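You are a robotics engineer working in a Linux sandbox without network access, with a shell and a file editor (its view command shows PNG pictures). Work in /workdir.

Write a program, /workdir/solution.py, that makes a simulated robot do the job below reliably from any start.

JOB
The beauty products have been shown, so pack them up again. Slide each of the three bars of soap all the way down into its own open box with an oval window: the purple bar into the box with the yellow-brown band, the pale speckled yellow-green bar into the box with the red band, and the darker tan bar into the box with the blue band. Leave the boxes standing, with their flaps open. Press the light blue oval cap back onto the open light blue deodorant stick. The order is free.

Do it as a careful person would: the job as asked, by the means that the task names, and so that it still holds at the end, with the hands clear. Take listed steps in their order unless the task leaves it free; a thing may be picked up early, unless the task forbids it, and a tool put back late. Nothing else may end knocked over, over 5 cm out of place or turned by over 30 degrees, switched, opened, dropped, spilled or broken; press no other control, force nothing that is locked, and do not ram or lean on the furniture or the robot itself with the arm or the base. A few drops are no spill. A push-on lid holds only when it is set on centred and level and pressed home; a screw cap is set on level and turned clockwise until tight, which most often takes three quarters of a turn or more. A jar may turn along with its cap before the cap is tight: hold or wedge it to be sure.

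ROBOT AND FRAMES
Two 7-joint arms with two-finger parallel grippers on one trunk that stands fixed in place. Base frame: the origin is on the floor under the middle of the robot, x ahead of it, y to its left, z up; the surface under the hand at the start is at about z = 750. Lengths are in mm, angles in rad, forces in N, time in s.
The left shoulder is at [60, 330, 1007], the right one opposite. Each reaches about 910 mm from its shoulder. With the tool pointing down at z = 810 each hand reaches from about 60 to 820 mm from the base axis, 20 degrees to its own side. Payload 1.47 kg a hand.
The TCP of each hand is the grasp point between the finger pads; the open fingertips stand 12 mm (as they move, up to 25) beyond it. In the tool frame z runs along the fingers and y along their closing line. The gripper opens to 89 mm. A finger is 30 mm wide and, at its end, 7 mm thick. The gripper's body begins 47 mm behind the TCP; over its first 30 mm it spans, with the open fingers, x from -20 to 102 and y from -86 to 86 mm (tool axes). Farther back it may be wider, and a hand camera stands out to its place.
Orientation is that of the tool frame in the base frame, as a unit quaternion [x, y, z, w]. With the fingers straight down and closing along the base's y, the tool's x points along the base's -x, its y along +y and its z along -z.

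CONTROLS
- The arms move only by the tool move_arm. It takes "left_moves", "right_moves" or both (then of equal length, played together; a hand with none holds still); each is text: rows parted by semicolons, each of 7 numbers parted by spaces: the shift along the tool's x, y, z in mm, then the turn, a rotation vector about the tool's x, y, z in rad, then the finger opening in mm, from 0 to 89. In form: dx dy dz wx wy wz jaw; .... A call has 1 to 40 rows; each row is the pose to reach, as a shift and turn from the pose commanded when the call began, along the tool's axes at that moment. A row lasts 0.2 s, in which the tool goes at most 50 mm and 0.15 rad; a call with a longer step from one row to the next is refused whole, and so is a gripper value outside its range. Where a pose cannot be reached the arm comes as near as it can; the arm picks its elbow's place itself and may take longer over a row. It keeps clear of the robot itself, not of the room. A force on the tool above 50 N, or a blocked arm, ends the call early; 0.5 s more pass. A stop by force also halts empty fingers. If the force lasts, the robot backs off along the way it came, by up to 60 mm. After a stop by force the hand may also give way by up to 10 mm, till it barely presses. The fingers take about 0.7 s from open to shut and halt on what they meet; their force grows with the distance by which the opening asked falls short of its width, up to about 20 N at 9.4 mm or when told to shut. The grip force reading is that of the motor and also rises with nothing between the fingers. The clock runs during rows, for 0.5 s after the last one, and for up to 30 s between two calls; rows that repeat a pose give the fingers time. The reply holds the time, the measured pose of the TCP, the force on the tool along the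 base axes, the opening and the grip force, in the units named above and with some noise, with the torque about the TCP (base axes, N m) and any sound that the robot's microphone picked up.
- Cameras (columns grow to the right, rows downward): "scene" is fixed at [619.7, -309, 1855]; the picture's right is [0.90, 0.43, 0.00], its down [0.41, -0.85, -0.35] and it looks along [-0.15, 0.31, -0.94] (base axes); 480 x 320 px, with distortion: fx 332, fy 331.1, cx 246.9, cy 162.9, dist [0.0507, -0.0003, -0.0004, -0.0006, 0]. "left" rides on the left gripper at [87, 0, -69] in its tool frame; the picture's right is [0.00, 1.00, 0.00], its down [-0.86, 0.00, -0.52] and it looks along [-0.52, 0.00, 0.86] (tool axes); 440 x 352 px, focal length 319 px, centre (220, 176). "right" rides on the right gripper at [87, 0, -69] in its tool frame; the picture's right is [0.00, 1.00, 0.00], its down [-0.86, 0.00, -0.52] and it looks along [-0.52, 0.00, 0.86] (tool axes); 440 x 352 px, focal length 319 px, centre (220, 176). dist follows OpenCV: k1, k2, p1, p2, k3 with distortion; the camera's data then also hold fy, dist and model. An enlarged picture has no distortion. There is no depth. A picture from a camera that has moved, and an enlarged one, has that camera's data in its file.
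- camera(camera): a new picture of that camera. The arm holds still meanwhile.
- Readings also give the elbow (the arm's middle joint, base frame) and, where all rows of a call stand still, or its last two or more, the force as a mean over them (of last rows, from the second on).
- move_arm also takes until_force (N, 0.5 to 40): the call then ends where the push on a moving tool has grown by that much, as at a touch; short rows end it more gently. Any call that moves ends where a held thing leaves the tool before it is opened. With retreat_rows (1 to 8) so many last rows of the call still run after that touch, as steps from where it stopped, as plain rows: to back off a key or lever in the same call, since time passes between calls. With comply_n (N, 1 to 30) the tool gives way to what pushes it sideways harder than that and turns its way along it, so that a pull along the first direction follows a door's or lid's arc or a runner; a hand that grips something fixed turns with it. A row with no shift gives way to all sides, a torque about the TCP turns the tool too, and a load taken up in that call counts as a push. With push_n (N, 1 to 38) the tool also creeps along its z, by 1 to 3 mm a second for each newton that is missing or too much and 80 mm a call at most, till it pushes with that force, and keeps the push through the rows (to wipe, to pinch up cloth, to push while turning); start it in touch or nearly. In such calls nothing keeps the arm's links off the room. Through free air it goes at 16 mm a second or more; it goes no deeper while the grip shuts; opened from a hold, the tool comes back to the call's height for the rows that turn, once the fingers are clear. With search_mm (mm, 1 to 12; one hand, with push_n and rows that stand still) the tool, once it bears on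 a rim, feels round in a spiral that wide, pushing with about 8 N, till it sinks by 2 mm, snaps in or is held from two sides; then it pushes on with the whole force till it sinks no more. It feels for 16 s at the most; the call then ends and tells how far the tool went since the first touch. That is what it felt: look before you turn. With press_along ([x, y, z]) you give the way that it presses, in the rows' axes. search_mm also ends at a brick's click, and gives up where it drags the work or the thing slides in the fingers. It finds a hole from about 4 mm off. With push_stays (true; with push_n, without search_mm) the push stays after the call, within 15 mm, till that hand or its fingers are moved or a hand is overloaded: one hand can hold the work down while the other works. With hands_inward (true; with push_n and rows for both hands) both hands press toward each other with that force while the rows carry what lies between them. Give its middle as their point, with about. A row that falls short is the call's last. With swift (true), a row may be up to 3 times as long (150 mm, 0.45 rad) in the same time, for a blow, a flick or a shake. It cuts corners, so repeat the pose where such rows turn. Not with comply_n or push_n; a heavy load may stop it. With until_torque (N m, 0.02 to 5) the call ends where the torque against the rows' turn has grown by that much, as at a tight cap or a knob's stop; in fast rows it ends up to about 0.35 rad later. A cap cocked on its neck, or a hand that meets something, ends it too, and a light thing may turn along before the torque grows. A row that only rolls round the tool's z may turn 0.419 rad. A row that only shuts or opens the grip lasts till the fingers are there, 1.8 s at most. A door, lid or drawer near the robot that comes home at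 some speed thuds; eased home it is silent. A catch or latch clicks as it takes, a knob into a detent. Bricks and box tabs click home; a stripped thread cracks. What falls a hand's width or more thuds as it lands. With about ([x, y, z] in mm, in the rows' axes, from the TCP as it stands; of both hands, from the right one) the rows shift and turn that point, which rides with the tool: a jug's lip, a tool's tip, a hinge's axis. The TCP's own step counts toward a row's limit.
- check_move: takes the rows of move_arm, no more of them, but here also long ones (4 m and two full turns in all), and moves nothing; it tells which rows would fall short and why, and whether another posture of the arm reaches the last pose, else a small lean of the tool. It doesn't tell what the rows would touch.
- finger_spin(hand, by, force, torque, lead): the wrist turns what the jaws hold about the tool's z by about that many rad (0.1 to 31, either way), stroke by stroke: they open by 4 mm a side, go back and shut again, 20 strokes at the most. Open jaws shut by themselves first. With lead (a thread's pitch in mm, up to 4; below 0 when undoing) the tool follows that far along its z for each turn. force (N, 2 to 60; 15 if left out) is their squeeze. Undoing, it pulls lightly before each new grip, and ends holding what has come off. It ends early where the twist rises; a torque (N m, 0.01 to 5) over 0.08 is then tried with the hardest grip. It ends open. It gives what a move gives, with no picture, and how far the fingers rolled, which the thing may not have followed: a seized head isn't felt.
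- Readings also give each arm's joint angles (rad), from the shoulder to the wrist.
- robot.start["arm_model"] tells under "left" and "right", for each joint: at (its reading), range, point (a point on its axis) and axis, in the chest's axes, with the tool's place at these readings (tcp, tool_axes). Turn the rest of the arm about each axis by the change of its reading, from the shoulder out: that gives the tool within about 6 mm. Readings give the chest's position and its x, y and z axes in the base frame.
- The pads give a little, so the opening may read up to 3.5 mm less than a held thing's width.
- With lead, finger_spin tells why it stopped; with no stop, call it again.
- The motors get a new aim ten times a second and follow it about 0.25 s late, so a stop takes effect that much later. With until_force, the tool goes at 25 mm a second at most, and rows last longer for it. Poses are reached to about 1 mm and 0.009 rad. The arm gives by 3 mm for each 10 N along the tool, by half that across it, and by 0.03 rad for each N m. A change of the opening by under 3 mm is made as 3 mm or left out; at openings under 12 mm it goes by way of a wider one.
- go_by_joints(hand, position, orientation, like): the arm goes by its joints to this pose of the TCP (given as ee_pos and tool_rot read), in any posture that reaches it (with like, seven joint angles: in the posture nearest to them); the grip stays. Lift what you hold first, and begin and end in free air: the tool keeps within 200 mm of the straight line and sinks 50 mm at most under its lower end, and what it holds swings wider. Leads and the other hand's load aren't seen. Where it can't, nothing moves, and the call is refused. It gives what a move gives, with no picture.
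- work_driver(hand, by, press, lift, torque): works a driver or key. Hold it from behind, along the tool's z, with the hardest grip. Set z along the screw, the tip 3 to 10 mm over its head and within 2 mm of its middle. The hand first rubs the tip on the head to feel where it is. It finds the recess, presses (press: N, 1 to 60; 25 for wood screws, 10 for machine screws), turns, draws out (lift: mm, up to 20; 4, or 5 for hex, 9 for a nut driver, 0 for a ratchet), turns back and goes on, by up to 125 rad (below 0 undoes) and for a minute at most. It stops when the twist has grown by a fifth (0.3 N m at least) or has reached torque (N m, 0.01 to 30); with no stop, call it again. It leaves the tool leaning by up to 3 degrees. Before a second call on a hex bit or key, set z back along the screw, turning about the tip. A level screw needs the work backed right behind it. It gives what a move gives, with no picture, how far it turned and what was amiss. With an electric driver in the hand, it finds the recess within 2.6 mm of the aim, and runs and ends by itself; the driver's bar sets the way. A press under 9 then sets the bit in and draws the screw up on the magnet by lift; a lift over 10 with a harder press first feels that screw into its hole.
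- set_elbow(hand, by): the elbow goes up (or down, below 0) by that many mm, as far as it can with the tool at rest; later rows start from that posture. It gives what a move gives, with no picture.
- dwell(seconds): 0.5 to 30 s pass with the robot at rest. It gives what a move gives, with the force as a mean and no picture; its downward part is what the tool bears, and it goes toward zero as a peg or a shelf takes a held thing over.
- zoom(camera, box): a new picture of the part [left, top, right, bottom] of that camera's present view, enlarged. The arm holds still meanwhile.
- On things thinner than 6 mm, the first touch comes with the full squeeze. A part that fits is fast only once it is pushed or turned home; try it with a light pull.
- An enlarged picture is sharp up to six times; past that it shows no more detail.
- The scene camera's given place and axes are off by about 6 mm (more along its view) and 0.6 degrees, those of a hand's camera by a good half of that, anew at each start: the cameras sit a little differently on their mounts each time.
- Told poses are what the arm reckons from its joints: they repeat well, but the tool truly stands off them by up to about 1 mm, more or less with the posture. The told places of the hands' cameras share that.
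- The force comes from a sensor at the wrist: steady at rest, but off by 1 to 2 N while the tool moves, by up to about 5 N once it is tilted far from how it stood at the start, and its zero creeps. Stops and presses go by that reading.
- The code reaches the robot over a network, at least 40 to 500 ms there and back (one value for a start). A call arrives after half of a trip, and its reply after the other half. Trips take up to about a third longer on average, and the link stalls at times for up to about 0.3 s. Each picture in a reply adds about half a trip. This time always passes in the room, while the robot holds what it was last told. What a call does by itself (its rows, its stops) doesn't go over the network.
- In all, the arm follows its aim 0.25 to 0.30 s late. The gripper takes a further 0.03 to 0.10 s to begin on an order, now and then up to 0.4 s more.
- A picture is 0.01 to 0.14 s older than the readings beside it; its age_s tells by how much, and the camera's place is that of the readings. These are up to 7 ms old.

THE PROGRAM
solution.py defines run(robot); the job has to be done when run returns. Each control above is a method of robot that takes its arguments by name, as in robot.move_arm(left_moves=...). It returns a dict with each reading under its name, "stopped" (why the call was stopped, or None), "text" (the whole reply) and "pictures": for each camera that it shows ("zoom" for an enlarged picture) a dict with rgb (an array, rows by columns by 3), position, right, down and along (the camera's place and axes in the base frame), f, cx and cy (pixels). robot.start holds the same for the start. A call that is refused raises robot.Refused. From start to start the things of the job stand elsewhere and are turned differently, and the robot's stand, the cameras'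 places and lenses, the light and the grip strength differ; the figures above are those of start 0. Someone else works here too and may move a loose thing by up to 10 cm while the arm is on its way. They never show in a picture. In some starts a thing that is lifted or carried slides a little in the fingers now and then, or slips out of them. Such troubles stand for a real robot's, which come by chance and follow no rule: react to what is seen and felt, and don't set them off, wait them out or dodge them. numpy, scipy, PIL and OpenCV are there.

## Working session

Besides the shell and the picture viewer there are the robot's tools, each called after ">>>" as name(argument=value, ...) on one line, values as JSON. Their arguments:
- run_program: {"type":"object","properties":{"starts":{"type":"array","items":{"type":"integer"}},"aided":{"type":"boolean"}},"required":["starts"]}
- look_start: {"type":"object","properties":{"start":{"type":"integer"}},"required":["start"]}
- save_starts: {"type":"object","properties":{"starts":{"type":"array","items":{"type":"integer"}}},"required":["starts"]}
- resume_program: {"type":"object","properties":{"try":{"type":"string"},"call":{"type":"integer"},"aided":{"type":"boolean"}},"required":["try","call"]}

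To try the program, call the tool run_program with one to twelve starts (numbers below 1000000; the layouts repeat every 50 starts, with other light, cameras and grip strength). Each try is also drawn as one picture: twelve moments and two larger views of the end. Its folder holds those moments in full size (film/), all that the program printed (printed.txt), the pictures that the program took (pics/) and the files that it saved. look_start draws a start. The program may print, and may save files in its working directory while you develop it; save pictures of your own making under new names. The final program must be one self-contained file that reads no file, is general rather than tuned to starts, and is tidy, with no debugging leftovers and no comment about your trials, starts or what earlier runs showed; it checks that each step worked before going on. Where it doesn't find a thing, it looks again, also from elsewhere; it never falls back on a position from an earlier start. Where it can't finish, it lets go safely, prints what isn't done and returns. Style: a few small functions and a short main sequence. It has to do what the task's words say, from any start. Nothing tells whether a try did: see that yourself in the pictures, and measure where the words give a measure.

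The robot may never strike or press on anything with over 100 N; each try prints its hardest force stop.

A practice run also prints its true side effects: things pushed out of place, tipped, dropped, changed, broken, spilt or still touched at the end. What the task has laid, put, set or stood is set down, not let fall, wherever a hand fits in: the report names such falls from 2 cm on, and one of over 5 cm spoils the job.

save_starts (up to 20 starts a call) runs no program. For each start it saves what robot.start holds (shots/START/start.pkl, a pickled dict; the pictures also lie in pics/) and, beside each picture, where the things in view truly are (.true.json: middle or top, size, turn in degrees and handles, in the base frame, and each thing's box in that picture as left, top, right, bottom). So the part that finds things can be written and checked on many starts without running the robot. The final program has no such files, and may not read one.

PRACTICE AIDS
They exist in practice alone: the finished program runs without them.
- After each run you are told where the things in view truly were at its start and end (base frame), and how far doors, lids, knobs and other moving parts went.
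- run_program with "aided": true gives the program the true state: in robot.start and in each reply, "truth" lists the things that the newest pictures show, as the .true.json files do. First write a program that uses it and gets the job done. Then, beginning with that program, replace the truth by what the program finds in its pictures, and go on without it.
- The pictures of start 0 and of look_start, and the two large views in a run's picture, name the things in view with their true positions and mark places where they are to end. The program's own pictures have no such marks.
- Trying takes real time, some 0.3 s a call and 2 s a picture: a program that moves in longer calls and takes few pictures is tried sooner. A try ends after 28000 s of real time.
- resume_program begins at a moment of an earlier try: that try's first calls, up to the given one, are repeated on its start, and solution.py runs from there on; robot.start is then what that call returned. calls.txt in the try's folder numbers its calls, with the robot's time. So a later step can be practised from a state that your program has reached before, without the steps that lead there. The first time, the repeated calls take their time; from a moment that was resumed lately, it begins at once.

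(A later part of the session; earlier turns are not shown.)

```bash
cd /workdir && cat src/35_table.py src/40_arm.py src/50_scene.py
```

```text
# ---------------------------------------------------------------- what is known of the table

CLEAR = TABLE + 135   # round the job's things, hand and load travel above this
TALL = TABLE + 310    # and above this elsewhere, where tall things may stand


class Scene:
    def __init__(self):
        self.things = {}                   # by name, those that stand on the table at a known pose
        self.clutter = np.zeros((0, 3))    # points that fill everything else
        self.places = []                   # where things have been found
        self.heights = np.full(GRID.shape[:2], TALL)
        self.todo, self.placed = set(JOBS), set()   # a placed item has been let go at its target, but not felt there yet
        self.sweeps, self.unfound, self.mishaps = 0, set(), Counter()

    def add(self, thing):
        self.things[thing.name] = thing
        self.places.append(thing.pose[:3, 3])
        ground = [place + 130 * level(a) for place in [(60, 150, 0), (60, -150, 0), *self.places] for a in range(44)]
        sides = ConvexHull(np.array(ground)[:, :2]).equations
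        self.heights = np.interp((GRID[..., :2] @ sides[:, :2].T + sides[:, 2]).max(axis=2), (0, 60), (CLEAR, TALL))

    def roof(self, points):
        """How high these points have to be for travelling."""
        cells = np.clip((points - GRID[0, 0])[:, :2] // 4, 0, np.subtract(self.heights.shape, 1)).astype(int)
        return self.heights[cells[:, 0], cells[:, 1]]

    def missing(self):
        return ({JOBS[item] for item in self.todo} | self.todo - self.placed) - set(self.things)

    def others(self, *things):
        return [thing for thing in self.things.values() if thing.name not in [t.name for t in things if t]]

    def parts(self, *but):
        return [part for thing in self.others(*but) for part in thing.parts]

    def obstacles(self, *but):
        return cKDTree(np.vstack([self.clutter] + [apply(t.pose, t.shape.points) for t in self.others(*but)]))

    def taken(self, pose):
        return any(apart(pose, thing.pose) < 25 for thing in self.things.values())


# ---------------------------------------------------------------- an arm

OPEN = 89.0
MOUNT = frame((87, 0, -69), (0, -0.545, 0)) @ frame(turn=UP * np.pi / 2)   # the camera in the tool frame
PICTURE = np.array([440, 352])
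PARKED = (0.7, 400, 0.2)   # bearing, distance and lean


def tool_pose(position, heading, lean):
    """Fingers down, then leant toward the heading, which is the side that the camera is on."""
    return frame(position, UP * heading) @ frame(turn=(0, -lean, 0)) @ frame(turn=(np.pi, 0, 0))


def heading_of(tool):
    return np.arctan2(tool[..., 0, 1], -tool[..., 1, 1])


def fingertip(jaw):
    """How far the fingers reach beyond the TCP: they swing on links of 55 mm."""
    return np.sqrt(55 ** 2 - (jaw / 2 - 9) ** 2) - 30


def fingers(jaw):
    """The two fingers as convex parts in the tool frame."""
    end = fingertip(jaw)
    finger = np.vstack([block((-15, 15), (0, 7), [end]), block((-15, 15), (0, 12), [end - 42])]) + (0, jaw / 2, 0)
    return [finger, finger * (1, -1, 1)]


@cache
def hand(jaw):
    """Points that fill fingers, links, body, camera and wrist, in the tool frame."""
    blocks = [((-15, 15), (-jaw / 2 - 25, jaw / 2 + 25), (-47, -28)), ((-20, 20), (-jaw / 2 - 41, jaw / 2 + 41), (-77, -47)),
              ((-38, 38), (-55, 55), (-160, -65)), ((-62, -38), (-25, 25), (-122, -85)), ((38, 105), (-18, 18), (-105, -69)),
              ((-40, 40), (-40, 40), (-200, -160)), ((-121, -30), (-45, 45), (-280, -215))]
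    return np.vstack([filling(finger, 7) for finger in fingers(jaw)] + [filling(block(*b), 15) for b in blocks])


class Arm:
    def __init__(self, robot, side, scene):
        self.robot, self.side, self.scene, self.sign = robot, side, scene, 1 if side == "left" else -1
        self.shoulder = np.array(robot.start["chest position"]) + (60, 330 * self.sign, 0)
        self.take_in(robot.start)
        self.aim, self.jaw, self.other = self.pose, OPEN, None
        self.camera_error, self.sightings, self.centred = np.eye(4), [], []
        self.load, self.bias = None, None   # the thing held, posed in the tool frame, and how far off pictures put it

    def take_in(self, reply):
        self.reply = reply
        self.pose = frame(self.read("ee_pos"), Rotation.from_quat(self.read("tool_rot")).as_rotvec())

    def read(self, name):
        return self.reply[f"{self.side}_{name}"]

    def bearing(self, tool):
        return np.arctan2(tool[..., 1, 3] - self.shoulder[1], tool[..., 0, 3] - self.shoulder[0])

    def twist(self, tool):
        """About how far the last joint is turned in that pose."""
        return wrap(heading_of(tool) - self.bearing(tool))

    def strain(self, tools):
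        """How awkward these tool poses are for the arm; infinite where it cannot take them."""
        along = tools[..., :3, 2]
        flange = tools[..., :3, 3] - 247 * along
        reach = flange - self.shoulder
        axial = (reach * along).sum(axis=-1)
        wrist = np.hypot(axial, np.linalg.norm(reach - axial[..., None] * along, axis=-1) - 76)
        twist, lean = np.abs(self.twist(tools)), np.arccos(np.clip(-along[..., 2], -1, 1))
        gaps = [np.linalg.norm(flange[..., :2] - self.shoulder[:2] * (1, side), axis=-1) for side in (1, -1)]
        free = (flange[..., 0] > 160) & (gaps[0] > 200) & (gaps[1] > 290)
        fine = free & (wrist < 645) & (twist < 2.4) & (lean < 1.42) & (np.abs(tools[..., 2, 1]) < 0.35)
        cost = 0.05 * twist ** 2 * (1 + 3 * lean) + (np.maximum(wrist - 590, 0) / 70) ** 2 + np.maximum(280 - gaps[0], 0) / 150
        return np.where(fine, cost, np.inf)

    def outpost(self, bearing, distance, lean):
        """A pose high over the table; the bearing counts outward."""
        x, y, _ = self.shoulder + distance * level(bearing * self.sign)
        return tool_pose((x, y, 1220), bearing * self.sign, lean)

    def above(self, tool, points=None):
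        """That pose, raised till hand and load, or the given points of the tool, clear what stands on the table."""
        points = apply(tool, np.vstack([hand(self.jaw), *(self.load.parts if self.load else [])]) if points is None else points)
        return raised(tool, max((self.scene.roof(points) - points[:, 2]).max(), 0))

    def between(self, start, goal, count):
        """Evenly spaced poses up to the goal; the hand turns the way that keeps the wrist off its limit."""
        swing = self.twist(goal) - self.twist(start) + wrap(self.bearing(goal) - self.bearing(start))
        tilt = offset(frame(turn=UP * swing) @ start, goal)[3:]
        for t in np.arange(1, count + 1) / count:
            pose = frame(turn=UP * swing * t) @ start @ frame(turn=tilt * t)
            pose[:3, 3] = start[:3, 3] * (1 - t) + goal[:3, 3] * t
            yield pose

    def follow(self, reply, goal):
        """Take in the reply to a move; tells whether the tool got to the goal."""
        self.take_in(reply)
        arrived = not reply["stopped"] and not differ(goal, self.pose, 8, 0.1)
        self.aim = goal if arrived else self.pose
        if self.load and abs(self.read("gripper_width") + 1 - self.jaw) > 5:
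            name, self.load, self.jaw = self.load.name, None, 0
            raise Trouble(f"the {name} has slipped out of the fingers")
        return arrived

    def play(self, poses, **options):
        jaw = 0 if self.load else self.jaw
        rows = ";".join(" ".join(f"{v:.4f}" for v in (*offset(self.aim, pose), jaw)) for pose in poses)
        return self.follow(self.robot.move_arm(**{f"{self.side}_moves": rows}, **options), poses[-1])

    def move(self, *goals, stride=40.0, **options):
        """Go straight through the goals; tells whether the tool got to the last one."""
        poses = []
        for start, goal in zip([self.aim, *goals], goals):
            step = offset(start, goal)
            count = int(max(np.linalg.norm(step[:3]) / stride, np.linalg.norm(step[3:]) / min(stride / 45, 0.12)) + 0.99)
            poses += [start @ frame(step[:3] * t, step[3:] * t) for t in np.arange(1, count + 1) / max(count, 1)]
        return all(self.play(poses[i:i + 40], **options) for i in range(0, len(poses), 40))

    def creep(self, *goals, **options):
        """A move that makes up for how far the tool now stands off its aim."""
        return self.move(*[self.aim @ np.linalg.inv(self.pose) @ goal for goal in goals], **options)

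    def hop(self, goal):
        """Go by the joints, into a posture with the elbow up; where that is refused, go straight."""
        like = [-self.sign * self.bearing(goal), 0.3, 0, 1.5, 0, 1, self.sign * self.twist(goal)]
        try:
            self.follow(self.robot.go_by_joints(
                hand=self.side, position=goal[:3, 3].tolist(), like=[float(q) for q in like],
                orientation=Rotation.from_matrix(goal[:3, :3]).as_quat().tolist()), goal)
        except self.robot.Refused as e:
            DEBUG("refused", goal[:3, 3], str(e)[:150])
            self.move(goal)
        if self.reply["stopped"]:
            raise Trouble(f"the {self.side} arm was stopped on its way")

    def go(self, goal):
        """Go up, across and down to the goal; a long way across is done in hops that keep close to the line."""
        start, end = self.above(self.aim), self.above(goal)
        if differ(start, end, 130, 0.45) and self.move(start):
            length = np.linalg.norm((end - start)[:3, 3]) / (160 if self.load else 300)
            for pose in self.between(start, end, int(max(length, np.linalg.norm((end - start)[:3, 2]) / 0.5)) + 1):
                self.hop(self.above(pose))
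        if differ(self.above(self.aim), end, 200, 1.0) or not self.move(self.above(self.aim), end, goal):
            raise Trouble(f"the {self.side} arm did not get where it was sent")

    def travel(self, goal):
        """Go to the goal, with the other arm out of the way."""
        self.other.park()
        self.go(goal)

    def park(self):
        self.go(self.outpost(*PARKED))

    def set_jaw(self, jaw):
        self.jaw, self.load = jaw, None
        self.play([self.aim])

    def cover(self, tool=None):
        """The parts that ride in front of the camera."""
        tool = self.pose if tool is None else tool
        return [apply(tool, part) for part in fingers(self.jaw) + (self.load.parts if self.load else [])]

    def look(self, points=None):
        """A picture from the hand's camera, enlarged round the given points."""
        if points is None:
            picture = self.robot.camera(camera=self.side)["pictures"][self.side]
        else:
            pixels = np.clip(View(self, self.pose @ MOUNT).project(points), 0, PICTURE)
            half = np.clip(((np.ptp(pixels, axis=0) / 2 + 25) / PICTURE).max(), 0.1, 0.5) * PICTURE
            middle = np.clip((pixels.min(axis=0) + pixels.max(axis=0)) / 2, half, PICTURE - half)
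            box = [int(v) for v in np.r_[middle - half, middle + half].round()]
            picture = self.robot.zoom(camera=self.side, box=box)["pictures"]["zoom"]
        axes = np.column_stack([picture[key] for key in ("right", "down", "along")])
        camera = frame(picture["position"], Rotation.from_matrix(axes).as_rotvec())
        self.pose = camera @ np.linalg.inv(MOUNT)
        return View(self, camera, picture["rgb"], picture["f"], (picture["cx"], picture["cy"]))

    def calibrate(self):
        """Find how the camera sits on its mount: a thing must stand on the table, at one place in all its views,
        and one that is held must be midway between the fingers."""
        def misfits(error):
            fix = frame(error[:3], error[3:])
            rows = [error / (4, 4, 4, 0.006, 0.006, 0.006), [apply(MOUNT @ fix, point)[1] / 0.15 for point in self.centred]]
            for group in self.sightings:
                poses = [told @ fix @ seen @ frame(UP * 40) for told, seen in group]
                true = raised(upright(np.mean(poses, axis=0)), 40)
                for pose, (told, _) in zip(poses, group):
                    rows += [(pose - true)[:3, 3] @ told[:3, :3] / (0.6, 0.6, 1.5), offset(true, pose)[3:] / 0.01]
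            return np.concatenate(rows)

        error = least_squares(misfits, np.zeros(6), loss="soft_l1", x_scale="jac").x
        self.camera_error = frame(error[:3], error[3:])
        DEBUG("calibrate", self.side, error * (1, 1, 1, 57, 57, 57))


# ---------------------------------------------------------------- finding the things

SWEEPS = [[(-0.8, 450, 0.45), (-0.45, 700, 0.6), (0.15, 700, 0.6), (0.1, 430, 0.35)],
          [(-0.4, 480, 0.1), (-0.7, 620, 0.6), (-0.15, 620, 0.75), (0.4, 560, 0.45)]]


def best_vantage(arm, thing, tools, liking):
    """Of some tool poses the one that shows the thing best."""
    merits = liking - 0.3 * arm.strain(np.array(tools))
    for i in np.flatnonzero(np.isfinite(merits)):
        view = View(arm, tools[i] @ MOUNT).without(arm.cover(tools[i]) + arm.scene.parts(thing))
        merits[i] += outline(thing.shape, thing.pose, view, 6.0)[2]
    if not np.isfinite(merits.max()):
        raise Trouble(f"the {thing.name} is out of the {arm.side} hand's reach")
    return tools[merits.argmax()]


def look_at(arm, thing):
    """A close view of the thing, without what hides it."""
    return arm.look(np.vstack(thing.parts)).without(arm.cover() + arm.scene.parts(thing))


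def slant_views(arm, thing):
    """Tool poses, above all tall things, from which the camera looks down on the thing at a slant."""
    middle = apply(thing.pose, UP * thing.shape.size[2] / 2)
    for turn, (lean, slant) in product(np.arange(-2, 2.1, 0.4), [(0.05, -0.5), (0.7, 0.45), (1.0, 0.7)]):
        heading = arm.bearing(thing.pose) + turn
        tool = tool_pose((0, 0, TALL + 30), heading, lean)
        eye = (tool @ MOUNT)[:3, 3]
        shift = middle - eye - level(heading) * (eye[2] - middle[2]) * np.tan(slant)
        yield frame(shift * (1, 1, 0)) @ tool


def lookalikes(shape, pose):
    """Poses that are easily mixed up: the flap of a box looks like its opening, one end of the cap like the other."""
    shifts = (0, 31) if shape.kind == "box" else (0,) if shape.righted is CAP else ()
    return [pose] + [pose @ frame((0, y, 0), UP * np.pi) for y in shifts]


def inspect(arms, thing, overviews):
    """Look closely at a thing from two sides; gives each view with the pose seen in it, or none if it isn't there."""
    choices = [(arm, np.array(list(slant_views(arm, thing)))) for arm in arms]
    arm, tools = max(choices, key=lambda choice: np.isfinite(choice[0].strain(choice[1])).sum())
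    views, liking = [], np.zeros(len(tools))
    for _ in range(2):
        try:
            arm.travel(best_vantage(arm, thing, tools, liking))
        except Trouble:
            return []
        views.append(look_at(arm, thing))
        poses = [thing.pose] + [found.pose for found in candidates(thing.shape, views[-1], 3) if found.support > 0.5]
        fits = max(([refit(thing.shape, other, view, FREE) for view in views]
                    for pose in poses for other in lookalikes(thing.shape, pose)), key=support)
        DEBUG("inspect", arm, thing, views[-1], fits[-1])
        if support(fits) < 0.6:
            return []
        thing.pose = upright(fits[-1].pose)
        overviews.append(arm.look().without(arm.cover()))
        liking = 0.5 * np.abs(np.sin(0.8 * wrap(heading_of(tools) - heading_of(arm.pose))))
    return [(view, found.pose) for view, found in zip(views, fits)]


def guesses(shapes, views):
    """Things of these shapes that may stand on the table, the best supported first."""
    rated = []
    for shape in shapes:
        fits = sorted((found for view in views for found in candidates(shape, view)), key=lambda found: -found.support)
        for found in fits[:20]:
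            near = [view for view in views if outline(shape, found.pose, view)[2] > 0.7]
            supports = sorted((fit(shape, found.pose, view, LOOSELY_ON_TABLE).support for view in near), reverse=True)
            rated.append((np.mean((supports + [0.7, 0.0])[:2]), Thing(f"thing {len(rated)}", shape, upright(found.pose))))
    return [thing for merit, thing in sorted(rated, key=lambda item: -item[0]) if merit > 0.52]


Match = namedtuple("Match", "misfit support thing arm sightings")


def likeness(thing, looks):
    """How badly a named thing matches these looks: in colour, in outline and in size, which shows as its distance."""
    views, arm = [view for view, _ in looks], looks[0][0].arm
    fits = [fit(thing.shape, pose, view, FREE) for view, pose in looks]
    tints = np.array([tint for view, found in zip(views, fits) for tint in redness(thing.shape, found.pose, view)] or [0.0])
    if thing.shape.kind == "box":
        tints = tints[np.abs(tints) >= np.median(np.abs(tints))]
    rise = np.mean([found.pose[2, 3] for found in fits]) - TABLE
    DEBUG("tint", thing.name, round(np.median(tints), 2), round(rise, 1), round(support(fits), 2))
    errors = (np.median(tints) - THINGS[thing.name][1]) / 0.03, rise / (4 if arm.sightings else 10)
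    sightings = [(view.told, np.linalg.inv(view.pose) @ found.pose) for view, found in zip(views, fits)]
    return Match(np.hypot(1, errors).sum() - support(fits) / 0.05, support(fits), thing, arm, sightings)


def find(arms, scene, names, views, overviews):
    """Find the named things, which are of one kind, and tell them apart."""
    shapes = {name: rests(THINGS[name][0]) if name in JOBS and scene.sweeps > 1 else [THINGS[name][0]] for name in names}
    found, tried, sure, enough = [], [], 0, 0.68 if shapes[names[0]][0].kind == "box" else 0.8
    for thing in guesses(shapes[names[0]], views):
        repeated = any(shape is thing.shape and apart(pose, thing.pose) < 25 for shape, pose in tried)
        if sure == len(names) or len(tried) == 10 or repeated or scene.taken(thing.pose):
            continue
        tried.append((thing.shape, thing.pose))
        looks, rest = inspect(arms, thing, overviews), shapes[names[0]].index(thing.shape)
        matches = [likeness(Thing(name, shapes[name][rest], thing.pose), looks) for name in names if looks]
        if best(matches).support > enough and not scene.taken(thing.pose):
            scene.things[thing.name] = thing
            found.append(matches)
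            sure += best(matches).support > enough + 0.1
    scene.things = {name: thing for name, thing in scene.things.items() if name in THINGS}
    misfits = np.reshape([match.misfit for matches in found for match in matches], (-1, len(names)))
    chosen = [found[i][j] for i, j in zip(*linear_sum_assignment(misfits))]
    for arm in arms:
        arm.sightings += [match.sightings for match in chosen if match.arm is arm]
        arm.calibrate()
    for _, _, thing, arm, sightings in chosen:
        thing.pose = upright(np.mean([told @ arm.camera_error @ seen for told, seen in sightings], axis=0))
        scene.add(thing)
        DEBUG("found", thing)


def survey(arms, scene):
    """Sweep the table with both hand cameras, find all things of the kinds that are missed, and map the rest."""
    views, overviews = [], []
    scene.sweeps += 1
    for arm in arms:
        arm.set_jaw(OPEN)
        for post in SWEEPS[(scene.sweeps - 1) % 2]:
            arm.travel(arm.outpost(*post))
            views.append(arm.look().without(arm.cover()))
    for kind in ("box", "stick", "soap", "cap"):
        names = [name for name in THINGS if THINGS[name][0].kind == kind and (name not in JOBS or name in scene.todo - scene.placed)]
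        if scene.missing() & set(names):
            scene.things = {name: thing for name, thing in scene.things.items() if name not in names}
            find(arms, scene, names, views, overviews)
    scene.clutter = clutter([view.without(scene.parts()) for view in views + overviews])
    scene.unfound = scene.missing()


def locate(arm, thing, tool):
    """Measure a thing's pose anew from near that tool pose, and follow it if it has been moved; gives the view."""
    offsets, start = block((-150, -100, -50, 0, 50), (-60, 0, 60), [0]), thing.pose
    for _ in range(3):
        near = frame((thing.pose - start)[:3, 3]) @ tool
        tools = [arm.above(frame(apply(frame(turn=UP * heading_of(near)), shift)) @ near) for shift in offsets]
        liking = -np.linalg.norm(np.array(tools)[:, :3, 3] - arm.above(near)[:3, 3], axis=1) / 700
        arm.travel(best_vantage(arm, thing, tools, liking))
        if arm.load:
            check_load(arm)
        view = look_at(arm, thing)
        found = refit(thing.shape, thing.pose, view, LOOSELY_ON_TABLE)
        DEBUG("locate", arm, thing, view, found)
        if found.support > 0.65:
            thing.pose = upright(fit(thing.shape, upright(found.pose), view, ON_TABLE, NARROW).pose)
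            DEBUG("located", thing)
            return view
        found = best(candidates(thing.shape, arm.look().without(arm.cover() + arm.scene.parts(thing))))
        if found.support < 0.7:
            break
        thing.pose = upright(found.pose)
    del arm.scene.things[thing.name]
    raise Trouble(f"the {thing.name} is not where it was")


def still_there(arm, thing):
    """Check from where the hand is that a thing has not been moved, as far as it can be seen."""
    view = look_at(arm, thing)
    if outline(thing.shape, thing.pose, view)[2] < 0.1:
        return True
    found = fit(thing.shape, thing.pose, view, NEARLY_FIXED, NARROW)
    DEBUG("check", arm, thing, view, found)
    return found.support > 0.45


def see_load(arm, start):
    """Fit the load, from that pose on, with the freedom that it has between the fingers."""
    shape, closing = arm.load.shape, np.abs(arm.load.pose[1, :3])
    view = arm.look(apply(arm.pose, np.vstack(arm.load.parts)))
    start = arm.pose @ start
    pads = start @ frame(apply(np.linalg.inv(arm.load.pose), UP * 12))
    slack = np.r_[5, 5, 5, 0.003 + 0.05 * (closing + UP * (shape.kind == "cap"))]
    held = fit(shape, start, view, slack, NARROW, pads)
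    if held.support < 0.8:
        across = np.cross(closing, UP)
        slips = [frame(across * x - UP * z, closing * turn) for x, z, turn in block((-10, 0, 10), (0, 8), np.arange(-2, 3) / 4)]
        fits = [fit(shape, pads @ slip @ np.linalg.inv(pads) @ start, view, slack, WIDE, pads) for slip in slips]
        held = max([held] + fits, key=lambda found: found.support - 0.3 * abs(offset(start, found.pose)[3:]).max())
    DEBUG("held", arm, view, held, start)
    return Fit(held.support, np.linalg.inv(arm.pose) @ held.pose)


def learn_load(arm):
    """Look at a load that still stands on the table, to learn how far off the pictures put it."""
    held, arm.bias = see_load(arm, arm.load.pose), np.eye(4)
    if held.support > 0.7 and not differ(arm.load.pose, held.pose, 6, 0.08):
        seen = np.linalg.inv(MOUNT @ arm.camera_error) @ held.pose
        arm.centred.append(apply(seen, UP * arm.load.shape.size[2] * 0.7))
        arm.calibrate()
        arm.bias = np.linalg.inv(arm.load.pose) @ MOUNT @ arm.camera_error @ seen


def check_load(arm):
    """See whether the load has slid in the fingers."""
    held = see_load(arm, arm.load.pose @ arm.bias)
    if held.support > 0.6 and differ(arm.load.pose @ arm.bias, held.pose, 1.2, 0.03):
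        arm.load.pose = held.pose @ np.linalg.inv(arm.bias)
        DEBUG("slid", arm)
```

```bash
cd /workdir && cat src/60_plan.py src/70_act.py
```

```text
# ---------------------------------------------------------------- choosing hand and grip

@dataclass(eq=False)
class Grip:
    shape: Shape
    tool: np.ndarray   # in the thing's frame
    width: float
    cost: float = 0.0

    @property
    def opening(self):
        return min(self.width + 22, OPEN)


Step = namedtuple("Step", "cost arm grip pose way")   # taking or leaving a thing at a pose; way gives the tool's path
Plan = namedtuple("Plan", "cost item take leave target")   # without a target the item is left on the table
LEANS = np.radians([0, 15, 30, 45, 55, 62])
RELAY = 2.0   # the cost of setting a thing down on the way, to take it anew


def tip_at(point, heading, lean, jaw):
    """The tool pose that has the lowest corner of the fingers at that point."""
    return tool_pose(point, heading, lean) @ frame((15 * np.clip(lean / 0.2, -1, 1), 0, -fingertip(jaw)))


@cache
def grips(shape):
    """Ways to take a thing by its top. A toppled one is taken so that the fingers stay clear of its foot to be."""
    found, length, height = [], shape.size[0], shape.size[2]
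    for quarter, lean in product(range(4), np.radians([-45, -32, 0, 45, 55]) if shape.righted else LEANS):
        heading, ends = quarter * np.pi / 2, quarter % 2
        width = shape.size[1 - ends]
        if shape.righted:
            spots = [(-12 * np.sign(lean), min(24, height - 5), 0)]
        else:
            spots = [(0, min(24, height - 11), 0)] + [(0, 14, 0.8)] * int(lean > 0.7) + [(15 - length / 2, 18, 1)] * (1 - ends)
        for shift, depth, cost in spots:
            tool = tip_at(UP * (height - depth) + level(heading) * shift, heading, lean, width)
            found.append(Grip(shape, tool, width, cost + 0.7 * lean ** 2 + 0.6 * ends))
    return found


def way_in(grip, pose, back):
    """The tool poses that lead down to a grip on the table; under an overhang they come in from so far back."""
    tool = pose @ grip.tool
    outside = frame(level(heading_of(tool)) * back + UP * 3) @ tool
    return [raised(outside, 40), outside, tool]


def way_home(grip, pose, corner):
    """The tool poses that bring an item home: it dips one corner, moves that to the wall, and levels out."""
    shape = grip.shape
    mouth = raised(pose, MOUTH[shape.kind] - SEAT[shape.kind])
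    tilt, foot = np.cross(UP, corner * (0.14, 0.3, 0)), corner * shape.size / 2
    to_wall = corner if shape.kind == "soap" else -corner
    poses = [turned(mouth @ frame(to_wall * shift + UP * rise), tilt * tipped, foot) @ grip.tool
             for shift, rise, tipped in [(-4, 7, 1), (-4, -5, 1), (2, -5.5, 1), (2.5, -6.5, 0), (0, -12, 0)]]
    if shape.kind == "cap":
        return poses + [raised(pose, 4) @ grip.tool]
    lowest = apply(poses[-1], np.vstack(fingers(grip.width)))[:, 2].min()
    return poses + [raised(poses[-1], mouth[2, 3] + 4 - lowest)]


def effort(arm, points, way, obstacles):
    """The cost of taking these points of the tool down along these poses: strain, and nearness to anything."""
    if arm.strain(np.array(way)).max() == np.inf:
        return np.inf
    cost = arm.strain(np.array([arm.above(way[0], points), *way])).max()
    swept = np.vstack([apply(pose, points) for pose in [*way[:2], *way[2:][-2:], raised(way[0], 30), raised(way[0], 60)]])
    roof = arm.scene.roof(swept)
    gaps = obstacles.query(swept[swept[:, 2] < CLEAR + 5], distance_upper_bound=15)[0]
    cost += (15 - gaps.min(initial=15)) ** 2 / 25 + 0.02 * (gaps < 5).sum() + ((roof - swept[:, 2]) * (roof > CLEAR)).max() / 40
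    return cost if swept[:, 2].min() > TABLE - 1 else np.inf


def cheapest(steps):
    return min(steps, key=lambda step: step.cost)


def rate(arm, grip, pose, way, obstacles):
    points = np.vstack([hand(grip.opening), apply(np.linalg.inv(grip.tool), grip.shape.points)])
    cost = effort(arm, points, way(grip, pose), obstacles) + grip.cost / 2 + arm.scene.mishaps[arm, grip] / 2
    return Step(cost, arm, grip, pose, way)


def on_table(arm, grip, pose, obstacles):
    """The best way to take or leave a thing that stands at that pose."""
    step = rate(arm, grip, pose, partial(way_in, back=0), obstacles)
    if not 1 < step.cost < np.inf:
        return step
    sideways = cheapest(rate(arm, grip, pose, partial(way_in, back=back), obstacles) for back in (-35, 35))
    return cheapest([step, sideways._replace(cost=sideways.cost + 0.35)])


def at_target(arm, grip, target, obstacles):
    """The best way round, and the best corner to dip, for bringing an item home."""
    seats = [target.pose @ frame(UP * SEAT[grip.shape.kind], UP * turn) for turn in (0, np.pi)]
    return cheapest(rate(arm, grip, seat, partial(way_home, corner=corner), obstacles)
                    for seat, corner in product(seats, block((-1, 1), (-1, 1), [0])))


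def free_spots(scene, obstacles, count=8):
    """Poses at open places on the cloth among the things, for setting one down."""
    spots = GRID[::12, ::12].reshape(-1, 3)
    field = Delaunay([place[:2] + 10 * level(a)[:2] for place in scene.places for a in (0, 2, 4)])
    spots = spots[field.find_simplex(spots[:, :2]) >= 0]
    room = np.minimum(obstacles.query(spots + UP * 10)[0], obstacles.query(spots + UP * 60)[0])
    merit = np.minimum(room, 90) - 0.1 * np.hypot(spots[:, 0] - 450, spots[:, 1]) - 100 * (room < 55)
    return [frame(spots[i], UP * yaw) for i, yaw in product(np.argsort(-merit)[:count], np.arange(8) * np.pi / 4)]


def stood_up(arm, grip, spots, obstacles):
    """The best way to leave a toppled thing a quarter turn nearer to standing."""
    afters = [Grip(grip.shape.righted, np.linalg.inv(inside) @ grip.tool, grip.width) for inside in grip.shape.insides]
    after = min(afters, key=lambda after: after.tool[2, 2])
    return cheapest(on_table(arm, after, spot, obstacles) for spot in spots[:1 if after.tool[2, 2] > -0.4 else None])


def plan_job(arms, scene, item, target):
    """The next carry for an item: home, or onto its foot, or first to a place where it can be taken anew."""
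    around, beside, lying = scene.obstacles(item), scene.obstacles(item, target), item.shape.righted
    holds, spots = list(product(arms, grips(item.shape))), free_spots(scene, around)
    takes = [on_table(arm, grip, item.pose, around) for arm, grip in holds]
    gives = [stood_up(arm, grip, spots, around) if lying else at_target(arm, grip, target, beside) for arm, grip in holds]
    plans = [Plan(take.cost + give.cost, item, take, give, None if lying else target) for take, give in zip(takes, gives)]
    take, (give, (arm, grip)) = cheapest(takes), min(zip(gives, holds), key=lambda pair: pair[0].cost)
    if take.cost + RELAY + give.cost < cheapest(plans).cost:
        for spot in spots:
            leave = cheapest(on_table(take.arm, take.grip, spot @ frame(turn=UP * turn), around)
                             for turn in ((0,) if lying else (0, np.pi)))
            again = on_table(arm, grip, spot, around)
            plans.append(Plan(take.cost + leave.cost + RELAY / 2 + again.cost + give.cost, item, take, leave, None))
    return cheapest(plans)


def plan_push(arms, scene, shape, target):
    """The arm and the tool pose for touching, with shut fingers, the top of an item that is home."""
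    obstacles, steps = scene.obstacles(target), []
    for arm, quarter, lean in product(arms, range(4), LEANS):
        heading, narrow = quarter * np.pi / 2, quarter % 2 and shape.kind == "soap"
        shift = 20 * (lean - 0.78) if narrow else -15 * (lean > 0.7 and shape.kind == "soap")
        if lean > 0.7 or not narrow:
            tool = target.pose @ tip_at(UP * (SEAT[shape.kind] + shape.size[2]) + level(heading) * shift, heading, lean, 0)
            cost = effort(arm, hand(0), [raised(tool, 20), tool], obstacles) + lean ** 2 + narrow + apart(arm.pose, tool) / 500
            steps.append(Step(cost + scene.mishaps[arm, target.name], arm, None, np.linalg.inv(target.pose) @ tool, None))
    return cheapest(steps)


# ---------------------------------------------------------------- handling

TOUCH, PRESS = 4.0, 18.0   # N


def pick(item, step):
    arm, grip = step.arm, step.grip
    if not arm.sightings and (looks := inspect([arm], item, [])):
        arm.sightings.append(likeness(item, looks).sightings)
        arm.calibrate()
    arm.set_jaw(grip.opening)
    view = locate(arm, item, item.pose @ grip.tool)
    if item.shape in (CAP, UPTURNED) and hollow(item.pose, view) == (item.shape is CAP):
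        item.shape = UPTURNED if item.shape is CAP else CAP
        raise Trouble("the cap stands the other way up")
    if differ(step.pose, item.pose, 12, 0.15):
        raise Trouble(f"the {item.name} has been moved")
    high, outside, tool = step.way(grip, item.pose)
    arm.travel(high)
    if not still_there(arm, item):
        raise Trouble(f"the {item.name} has been moved")
    if not arm.creep(outside, tool, stride=4, until_force=TOUCH + 1):
        arm.move(raised(arm.aim, 3), *([outside] if arm.pose[2, 3] < outside[2, 3] + 3 else []), high, stride=10)
        raise Trouble(f"the fingers met something on their way to the {item.name}")
    arm.set_jaw(0)
    if abs(arm.read("gripper_width") + 1 - grip.width) > 4:
        arm.set_jaw(grip.opening)
        arm.move(outside, high, stride=10)
        raise Trouble(f"the fingers missed the {item.name}")
    error = offset(tool, arm.pose) * (1, 0, 1, 0, 1, 0)
    arm.load = Thing(item.name, item.shape, np.linalg.inv(grip.tool @ frame(error[:3], error[3:])))
    arm.jaw = grip.width
    del arm.scene.things[item.name]
    learn_load(arm)
    arm.move(outside, high, stride=12)


def present_grip(arm):
    return Grip(arm.load.shape, np.linalg.inv(arm.load.pose), arm.jaw)


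def set_down(step):
    """Lower the load at the step's pose until the table bears it."""
    arm, shape = step.arm, step.grip.shape
    arm.travel(step.way(present_grip(arm), step.pose)[0])
    check_load(arm)
    high, outside, tool = step.way(present_grip(arm), step.pose)
    if not arm.creep(high, raised(outside, 3), raised(tool, 6), stride=4, until_force=TOUCH + 1):
        arm.move(high, stride=10)
        arm.scene.clutter = np.vstack([arm.scene.clutter, apply(step.pose, shape.points)])
        raise Trouble(f"there is no room for the {arm.load.name}")
    arm.move(raised(arm.aim, -16), stride=1, until_force=TOUCH)
    arm.scene.add(Thing(arm.load.name, shape, step.pose))
    arm.set_jaw(step.grip.opening)
    arm.move(raised(outside, 3), high, stride=10)


def put_away(arm):
    """Set the load, if there is one, down at the best free place."""
    if arm.load:
        obstacles = arm.scene.obstacles()
        spots = free_spots(arm.scene, obstacles)
        set_down(cheapest(on_table(arm, present_grip(arm), spot, obstacles) for spot in spots))


def bring_home(step, target):
    """Lower the load into the box or over the stick, as far as the fingers may go, and let go of it."""
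    arm, item, scene, limit = step.arm, step.arm.load, step.arm.scene, 2 * step.cost + 6
    for _ in range(3):
        locate(arm, target, step.way(present_grip(arm), step.pose)[-1])
        step = at_target(arm, present_grip(arm), target, scene.obstacles(target))
        if step.cost > limit:
            break
        arm.travel(step.way(present_grip(arm), step.pose)[0])
        check_load(arm)
        if not still_there(arm, target):
            continue
        way = step.way(present_grip(arm), step.pose)
        scene.placed.add(item.name)
        arm.creep(*way, stride=1.4, until_force=TOUCH)
        DEBUG("inside", arm.pose[2, 3] - way[-1][2, 3], arm.reply)
        if (arm.pose @ item.pose)[2, 3] < TABLE + MOUTH[item.shape.kind] - 14:
            if item.shape.kind == "cap":
                arm.move(raised(arm.aim, -18), stride=1, until_force=PRESS)
                DEBUG("press", arm.reply)
                target.shape = CAPPED
            arm.set_jaw(min(arm.jaw + 8, OPEN))
            arm.move(raised(arm.aim, 30), stride=10)
            return
        print(f"the {item.name} caught on the {target.name}")
        arm.move(raised(arm.aim, 20), stride=5)
        scene.placed.remove(item.name)
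        if apply(present_grip(arm).tool, np.vstack(fingers(arm.jaw)))[:, 2].min() > item.shape.size[2] - 14:
            break
    raise Trouble(f"the {item.name} would not go to the {target.name} in this grip")


def feel_top(step, target, force):
    """Push down with shut fingers at the step's pose; tells how far above it they were stopped."""
    arm = step.arm
    locate(arm, target, target.pose @ step.pose)
    tool = target.pose @ step.pose
    arm.travel(arm.above(tool))
    arm.set_jaw(0)
    arm.creep(raised(tool, 15), stride=4, until_force=TOUCH)
    arm.creep(raised(tool, -12), stride=1.2, until_force=force)
    rise = arm.pose[2, 3] - tool[2, 3]
    DEBUG("press", rise, arm.reply)
    arm.move(arm.above(arm.aim), stride=15)
    arm.set_jaw(OPEN)
    return rise


def push_home(arms, scene, name):
    """Push on a placed item, and feel whether its top is where it has to be."""
    target = scene.things[JOBS[name]]
    step = plan_push(arms, scene, THINGS[name][0], target)
    scene.mishaps.update([name, (step.arm, target.name)])
    rise = feel_top(step, target, PRESS if name == "cap" else TOUCH) if step.cost < 20 else 0.0
    if rise > 3:
        raise Trouble(f"the {name} stands {rise:.0f} mm too high")
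    scene.placed.remove(name)
    if rise < -6:
        raise Trouble(f"the {name} is not at the {target.name}")
    scene.todo.remove(name)


def carry_out(plan):
    arm = plan.take.arm
    arm.scene.mishaps.update([(arm, plan.take.grip), plan.item.name])
    pick(plan.item, plan.take)
    if plan.target:
        bring_home(plan.leave, plan.target)
    else:
        inside = plan.take.grip.tool @ np.linalg.inv(plan.leave.grip.tool)
        arm.load = Thing(plan.item.name, plan.leave.grip.shape, arm.load.pose @ inside)
        arm.bias = np.linalg.inv(inside) @ arm.bias @ inside
        set_down(plan.leave)
    arm.scene.mishaps.subtract([(arm, plan.take.grip)])


def advance(arms, scene):
    """Take the next step of the job; tells whether there was one to take."""
    for arm in arms:
        put_away(arm)
    ready = [name for name in JOBS if name in scene.todo and JOBS[name] in scene.things and scene.mishaps[name] < TRIES]
    for name in scene.placed.intersection(ready):
        push_home(arms, scene, name)
        return True
    if scene.missing() <= scene.unfound:
        plans = [plan_job(arms, scene, scene.things[name], scene.things[JOBS[name]]) for name in ready if name in scene.things]
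        if plans and cheapest(plans).cost < np.inf:
            DEBUG("plan", cheapest(plans), scene)
            carry_out(cheapest(plans))
            return True
        scene.mishaps["search"] += 1
        if not scene.missing() or scene.mishaps["search"] > SEARCHES:
            return False
    survey(arms, scene)
    return True


def withdraw(arms):
    for arm in arms:
        put_away(arm)
        arm.park()


def persist(robot, step, limit):
    """Repeat a step as long as it has more to do or runs into trouble."""
    for _ in range(limit):
        try:
            if not step():
                return
        except (Trouble, robot.Refused) as trouble:
            print(trouble)


TRIES, SEARCHES, ROUNDS = 8, 2, 22


def run(robot):
    scene = Scene()
    arms = left, right = Arm(robot, "left", scene), Arm(robot, "right", scene)
    left.other, right.other = right, left
    persist(robot, partial(advance, arms, scene), ROUNDS)
    persist(robot, partial(withdraw, arms), 4)
    for name in sorted(scene.todo):
        print(f"not done: the {name} is not home at the {JOBS[name]}")
```

```bash
cd /workdir && cat tools/harness.py tools/exp_entry.py tools/summ.py tools/ed.py tools/plansim.py; ls runs | tail -20
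```

```text
"""Dev harness: runs tools/sol.py with a spy and a DEBUG hook that writes dbg.txt and pictures."""
import sys,time,traceback; sys.path.insert(0,'/workdir/tools')
import pickle,numpy as np,cv2
import sol
from sol import *
from spy import Spy
from data import draw
from mont import mont
np.set_printoptions(precision=2,suppress=True,linewidth=160)
TN={'purple soap':'lavender soap','speckled soap':'mint soap','tan soap':'oatmeal soap','cap':'deodorant cap','yellow-brown box':'lavender soap box','red box':'mint soap box','blue box':'oatmeal soap box','stick':'deodorant stick'}
def xyz(p): return '(%.1f %.1f %.1f | %.1f tilt %.1f)'%(*p[:3,3],np.degrees(yaw_of(p)),np.degrees(np.arccos(min(1,p[2,2]))))
def describe(p):
    g=p.take.grip; t=g.tool
    return f"{p.item.name[:3]}:{p.take.arm.side[0]}{'_' if g.shape.righted else ''}{'E' if g.width>40 else 'T'}{np.degrees(np.arcsin(t[2,0])):.0f}{'b' if p.take.way.keywords['back'] else ''}{'' if p.target else '>%d,%d'%tuple(p.leave.pose[:2,3])}({p.take.cost:.1f}+{p.leave.cost:.1f})"
def main(robot,entry=None):
    spy=Spy(robot); f=open('dbg.txt','w'); ims=[]; t0=time.process_time()
    def vs(shape,pose):
        c=apply(pose,UP*shape.size[2]/2); best=None
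        for n,t in spy.truth.items():
            if n in TN.values():
                d=np.linalg.norm(c-t['centre'])
                if best is None or d<best[0]: best=(d,n,c-t['centre'],(np.degrees(yaw_of(pose))-t['yaw']+90)%180-90,t['tilt'])
        return '' if best is None else ' vs %s %s dyaw %.1f tilt %d'%(best[1],np.round(best[2],1),best[3],best[4])
    def pic(label,view,items):
        im=draw(view,items); ims.append(im); cv2.putText(im,'%d %s'%(spy.n,label),(5,18),0,0.55,(0,255,255),2); cv2.imwrite('d%03d_%s.jpg'%(spy.n,label.split()[0]),im)
    def D(what,*a):
        def p(*x): print(spy.n,'t%.0f cpu%.0f'%(next(r['clock'] for _,_,r in spy.log[::-1] if 'clock' in r),time.process_time()-t0),what,*x,file=f,flush=True)
        if what=='calibrate': p(*a)
        elif what=='found': p(a[0].name,vs(a[0].shape,a[0].pose))
        elif what=='held':
            arm,view,held,start=a; p('%.2f'%held.support,offset(start,held.pose)*(1,1,1,57,57,57),'belief',vs(arm.load.shape,arm.pose@arm.load.pose)); pic('held',view,[(arm.load.shape,held.pose)])
        elif what in('locate','check','inspect'):
            arm,thing,view,found=a; p(arm.side[0],thing.name,'%.2f'%found.support,'seen %.2f'%outline(thing.shape,found.pose,view)[2],offset(thing.pose,found.pose)*(1,1,1,57,57,57),vs(thing.shape,found.pose)); pic(what,view,[(thing.shape,found.pose)])
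        elif what=='slid': p(vs(a[0].load.shape,a[0].pose@a[0].load.pose))
        elif what=='located': p(vs(a[0].shape,a[0].pose))
        elif what=='error': p(a[0]*(1,1,1,57,57,57))
        elif what in('inside','press'):
            r=a[-1]; p(np.array(a[:-1]),str(r['stopped'])[:22],r.get('heard',''),r['left_contact_force'],r['right_contact_force'])
        elif what=='plan':
            p(describe(a[0])); pickle.dump((a[1].clutter,{n:t.pose for n,t in a[1].things.items()},{n:t.shape.size for n,t in a[1].things.items()}),open('scene%03d.pkl'%spy.n,'wb'))
        elif what=='pic': pic(a[0],a[1],a[2]); p(a[0])
        else: p(*a)
    import os; S=int(os.getcwd().split('start')[-1]); rng=np.random.default_rng(S); drops=Counter(); hop=Arm.hop
    def dropping(arm,goal):
        hop(arm,goal)
        if arm.load and drops[arm.load.name]<1+(arm.load.name=='cap') and rng.random()<0.5:
            drops[arm.load.name]+=1; D('DROP',arm.load.name,arm.pose[:3,3])
            spy.move_arm(**{arm.side+'_moves':'0 0 0 0 0 0 %d'%min(89,arm.jaw+6)}); arm.follow(spy.move_arm(**{arm.side+'_moves':'0 0 0 0 0 0 0'}),arm.aim)
    if 1000<=S<2000 and spy.truth: Arm.hop=dropping; sol.ROUNDS=30
    sol.DEBUG=D; sol.print=lambda *a:(print(spy.n,*a),D('SAY',*a))
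    try: (entry or sol.run)(spy)
    except Exception: print(traceback.format_exc()[-900:])
    finally:
        if spy.truth:
            spy.camera(camera='scene'); out=[]
            for a,b in JOBS.items():
                a,b=spy.truth.get(TN[a]),spy.truth.get(TN[b])
                out.append('?' if not(a and b) else 'ok' if np.hypot(*np.subtract(a['centre'],b['centre'])[:2])<4 and a['centre'][2] in(779,780,781,846,847) and b['tilt']<3 else 'BAD%s'%a['centre'])
            print(*out,end=' ')
        spy.save(); print('cpu %.0f'%(time.process_time()-t0))
import sys; sys.path.insert(0,'/workdir/tools')
from sol import *
import sol,plansim,pickle,os
CASES={69:('cap',0,15),76:('cap',1,30),97:('tan soap',1,0),53:('tan soap',0,30)}
PATH={'S':[(0,0,7,0,0),(0,0,-12,0,0)],
 'A':[(-4,-4,7,1,1),(-4,-4,-5,1,1),(2,2,-5.5,1,1),(2.5,2.5,-6.5,0,0),(0,0,-12,0,0)],
 'B':[(-4,-4,7,1,1),(-4,-4,-5,1,1),(2.5,-4,-5,1,1),(2.5,-4,-4.5,0,1),(2,2.5,-4.5,0,1),(2,2.5,-6,0,0),(0,0,-12,0,0)],
 'C':[(-4,-4,7,1,1),(-4,-4,-7,1,1),(2.5,-4,-7,1,1),(2,-4,-4,0,1),(1,2.5,-4,0,1),(1,2.5,-6,0,0),(0,0,-12,0,0)]}
def path(grip,pose,corner,name,off):
    shape=grip.shape; mouth=raised(pose,MOUTH[shape.kind]-SEAT[shape.kind])@frame((*off,0)); foot=corner*shape.size/2
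    w=corner if shape.kind=='soap' else -corner
    return [turned(mouth@frame(w*(x,y,0)+UP*z),np.cross(UP,corner*(.14*a,.3*b,0)),foot)@grip.tool for x,y,z,a,b in PATH[name]]
def entry(robot):
    S=int(os.getcwd().split('start')[-1]); name,ends,lean=CASES[S]
    _,sc=plansim.setup(S%50); arms=l,r=Arm(robot,'left',sc),Arm(robot,'right',sc); l.other,r.other=r,l
    it,tg=sc.things[name],sc.things[JOBS[name]]; ob=sc.obstacles(it); be=sc.obstacles(it,tg)
    G=[g for g in grips(it.shape) if (g.width>40)==ends and g.cost<.61*ends+.71*np.radians(lean)**2+.01 and abs(np.degrees(np.arcsin(g.tool[2,0]))-lean)<1]
    t,lv=min(((on_table(a,g,it.pose,ob),at_target(a,g,tg,be)) for a in arms for g in G),key=lambda p:p[0].cost+p[1].cost); arm=t.arm
    sol.DEBUG('opt',t.cost,lv.cost)
    for th in (tg,):
        looks=inspect([arm],th,[]); arm.sightings.append(likeness(th,looks).sightings); arm.calibrate()
    pick(it,t); res={}
    offs=[(0,0),(1.3,0),(-1.3,0),(0,1.3),(0,-1.3),(2.7,0),(-2.7,0),(0,2.7),(0,-2.7),(2,2),(-2,-2),(2,-2),(-2,2)]
    for off in offs:
        for v in ('SAC' if name=='cap' else 'AB'):
            if v=='S' and np.hypot(*off)>2.75: continue
            rel=np.linalg.inv(tg.pose)@lv.pose; corner=lv.way.keywords['corner']
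            locate(arm,tg,path(present_grip(arm),lv.pose,corner,'S',(0,0))[-1]); lv=lv._replace(pose=tg.pose@rel)
            way=path(present_grip(arm),lv.pose,corner,v,np.multiply(off,corner[:2]))
            arm.travel(way[0]); ok=arm.creep(*way,stride=1.4,until_force=TOUCH); sol.DEBUG('trial',v,off,ok,round(arm.pose[2,3]-way[-1][2,3],1),str(arm.reply['stopped'])[11:17])
            res[v]=res.get(v,'')+('+' if ok else '-'); arm.move(raised(arm.aim,22),stride=5)
    print(res)
"""python tools/summ.py 018 : compact summary of runs"""
import sys,glob,re,numpy as np
num=lambda s:np.array([float(x) for x in s.split()])
for d in sorted(glob.glob('/workdir/runs/%s*'%sys.argv[1])):
    out=[]; tints=[]; held=loc=None; ferr=[]; low=[]
    for l in open(d+'/dbg.txt'):
        w=l.split(); k=w[3] if len(w)>3 else ''; v=re.findall(r'\[([^\]]*)\]',l)
        try:
            if k=='tint': tints.append((w[4],w[-3],w[-1]))
            elif k=='found' and 'vs' in l:
                ferr.append(np.abs(num(v[-1])).max()); n={'purple':'lavender','speckled':'mint','tan':'oatmeal','yellow-brown':'lavender','red':'mint','blue':'oatmeal'}.get(w[4],'deodorant')
                if 'vs '+n not in l or ferr[-1]>4: out.append('WRONG(%s)'%' '.join(w[4:]))
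            elif k=='plan': out.append('\n  %s %s'%(w[0],w[4]))
            elif k=='held':
                if 'vs' in l: held=num(v[-1])
                if float(w[4])<.8: out.append('held%s@%s'%(w[4],w[0]))
            elif k=='slid': out.append('slid@'+w[0]); held=num(v[-1]) if v else held
            elif k=='located' and v: loc=num(v[-1])
            elif k in('locate','check'):
                s=float(w[w.index('seen')-1])
                if s<(.85 if k=='locate' else .6): out.append('%s%.2f@%s'%(k,s,w[0]))
            elif k=='inspect':
                s=float(w[w.index('seen')-1])
                if s<.85: low.append('%.2f@%s'%(s,w[0]))
            elif k=='inside': out.append('e%s in%.0f'%('' if held is None else np.round(held-np.r_[loc[:2],0],1),num(v[0])[0]))
            elif k=='press': out.append('p%s%s'%(np.round(num(v[0]),1) if v[0].strip() else '','snap' if 'snap' in l else ''))
            elif k=='refused': out.append('ref@'+w[0])
            elif k=='DROP': out.append('DROP')
            elif k=='SAY': out.append('!'+w[0])
        except Exception as e: out.append('?'+k)
    T=[]; 
    for n,t,s in tints:
        if n in('yellow-brown','purple'): T.append(t+'/'+s+' ')
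    print(d.split('/')[-1],w[1],'ferr %.1f'%max(ferr or [0]),''.join(T).replace('0.','.'),'low',*low[:8],re.sub(r'\[ ','[',re.sub(' +',' ',' '.join(out))))
def sub(path,a,b,count=1):
    s=open(path).read(); assert a in s,(path,a); open(path,'w').write(s.replace(a,b,count))
def between(path,a,b,new):
    s=open(path).read(); i=s.index(a); j=s.index(b,i) if b else len(s); open(path,'w').write(s[:i]+new+s[j:])
H,S,V,A,C,P,X=['/workdir/src/'+n for n in ('10_head.py','20_shapes.py','30_vision.py','40_arm.py','50_scene.py','60_plan.py','70_act.py')]
"""Offline: plan all layouts with true poses and true clutter boxes."""
import sys,time; sys.path.insert(0,'/workdir/tools')
from layouts import *
from truth import start
import sol
MY=dict(zip(NAMES,['purple soap','speckled soap','tan soap','cap','yellow-brown box','red box','blue box','stick']))
EXTRA={(2,'mint soap box'):None,(5,'deodorant cap'):(470,240),(20,'deodorant cap'):(729,159),(34,'deodorant cap'):(726,156),(35,'deodorant cap'):(728,158),(43,'deodorant cap'):(470,340)}
class R: pass
def setup(s):
    r=R(); r.start=start(s); sc=Scene(); arms=Arm(r,'left',sc),Arm(r,'right',sc); L=layout(s)
    for (k,n),p in EXTRA.items():
        if k==s and p: L[n]=standing(*p,-np.pi/2)
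    for n,p in L.items(): sc.add(Thing(MY[n],THINGS[MY[n]][0],p))
    pts=[]
    for n,t in truth(s).items():
        if 'soap' not in n and 'deod' not in n and 'centre' in t and 'size' in t and 'foot_top_z' in t:
            a,b,_=t['size']; pts.append(apply(standing(*t['centre'][:2],np.radians(t.get('yaw',0)),0),filling(block((-a/2,a/2),(-b/2,b/2),t['foot_top_z']),8)))
    sc.clutter=np.vstack(pts)
    return arms,sc
def describe(p):
    g=p.take.grip; t=g.tool
    return f"{p.item.name[:3]}:{p.take.arm.side[0]}{'E' if g.width>40 else 'T'}{np.degrees(np.arcsin(t[2,0])):.0f}{'b' if p.take.way.keywords['back'] else ''}{'' if p.target else '>%d,%d'%tuple(p.leave.pose[:2,3])}({p.take.cost:.1f}+{p.leave.cost:.1f})"
def plans(s):
    arms,sc=setup(s); todo={a:b for a,b in JOBS.items() if a in sc.things and b in sc.things}; out=[]
    while todo and len(out)<9:
        p=min((plan_job(arms,sc,sc.things[a],sc.things[b]) for a,b in todo.items()),key=lambda p:p.cost)
        if p.cost==np.inf: print(s,'STUCK',todo); break
        out.append((p,))
        if p.target: del todo[p.item.name]; del sc.things[p.item.name]
        else: p.item.pose=p.leave.pose
    return out
if __name__=='__main__':
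    for s in eval(sys.argv[1]):
        t=time.time(); P=plans(s); print(s,' '.join(describe(p[0]) for p in P),'%.0fs'%(time.time()-t),flush=True)
015_start235
015_start241
016_start0
017_start150
018_start250
018_start52
018_start68
018_start84
019_start50
020_start50
021_start1003
021_start1005
021_start1011
021_start1019
021_start1026
021_start1047
022_start53
022_start69
022_start76
022_start97
```

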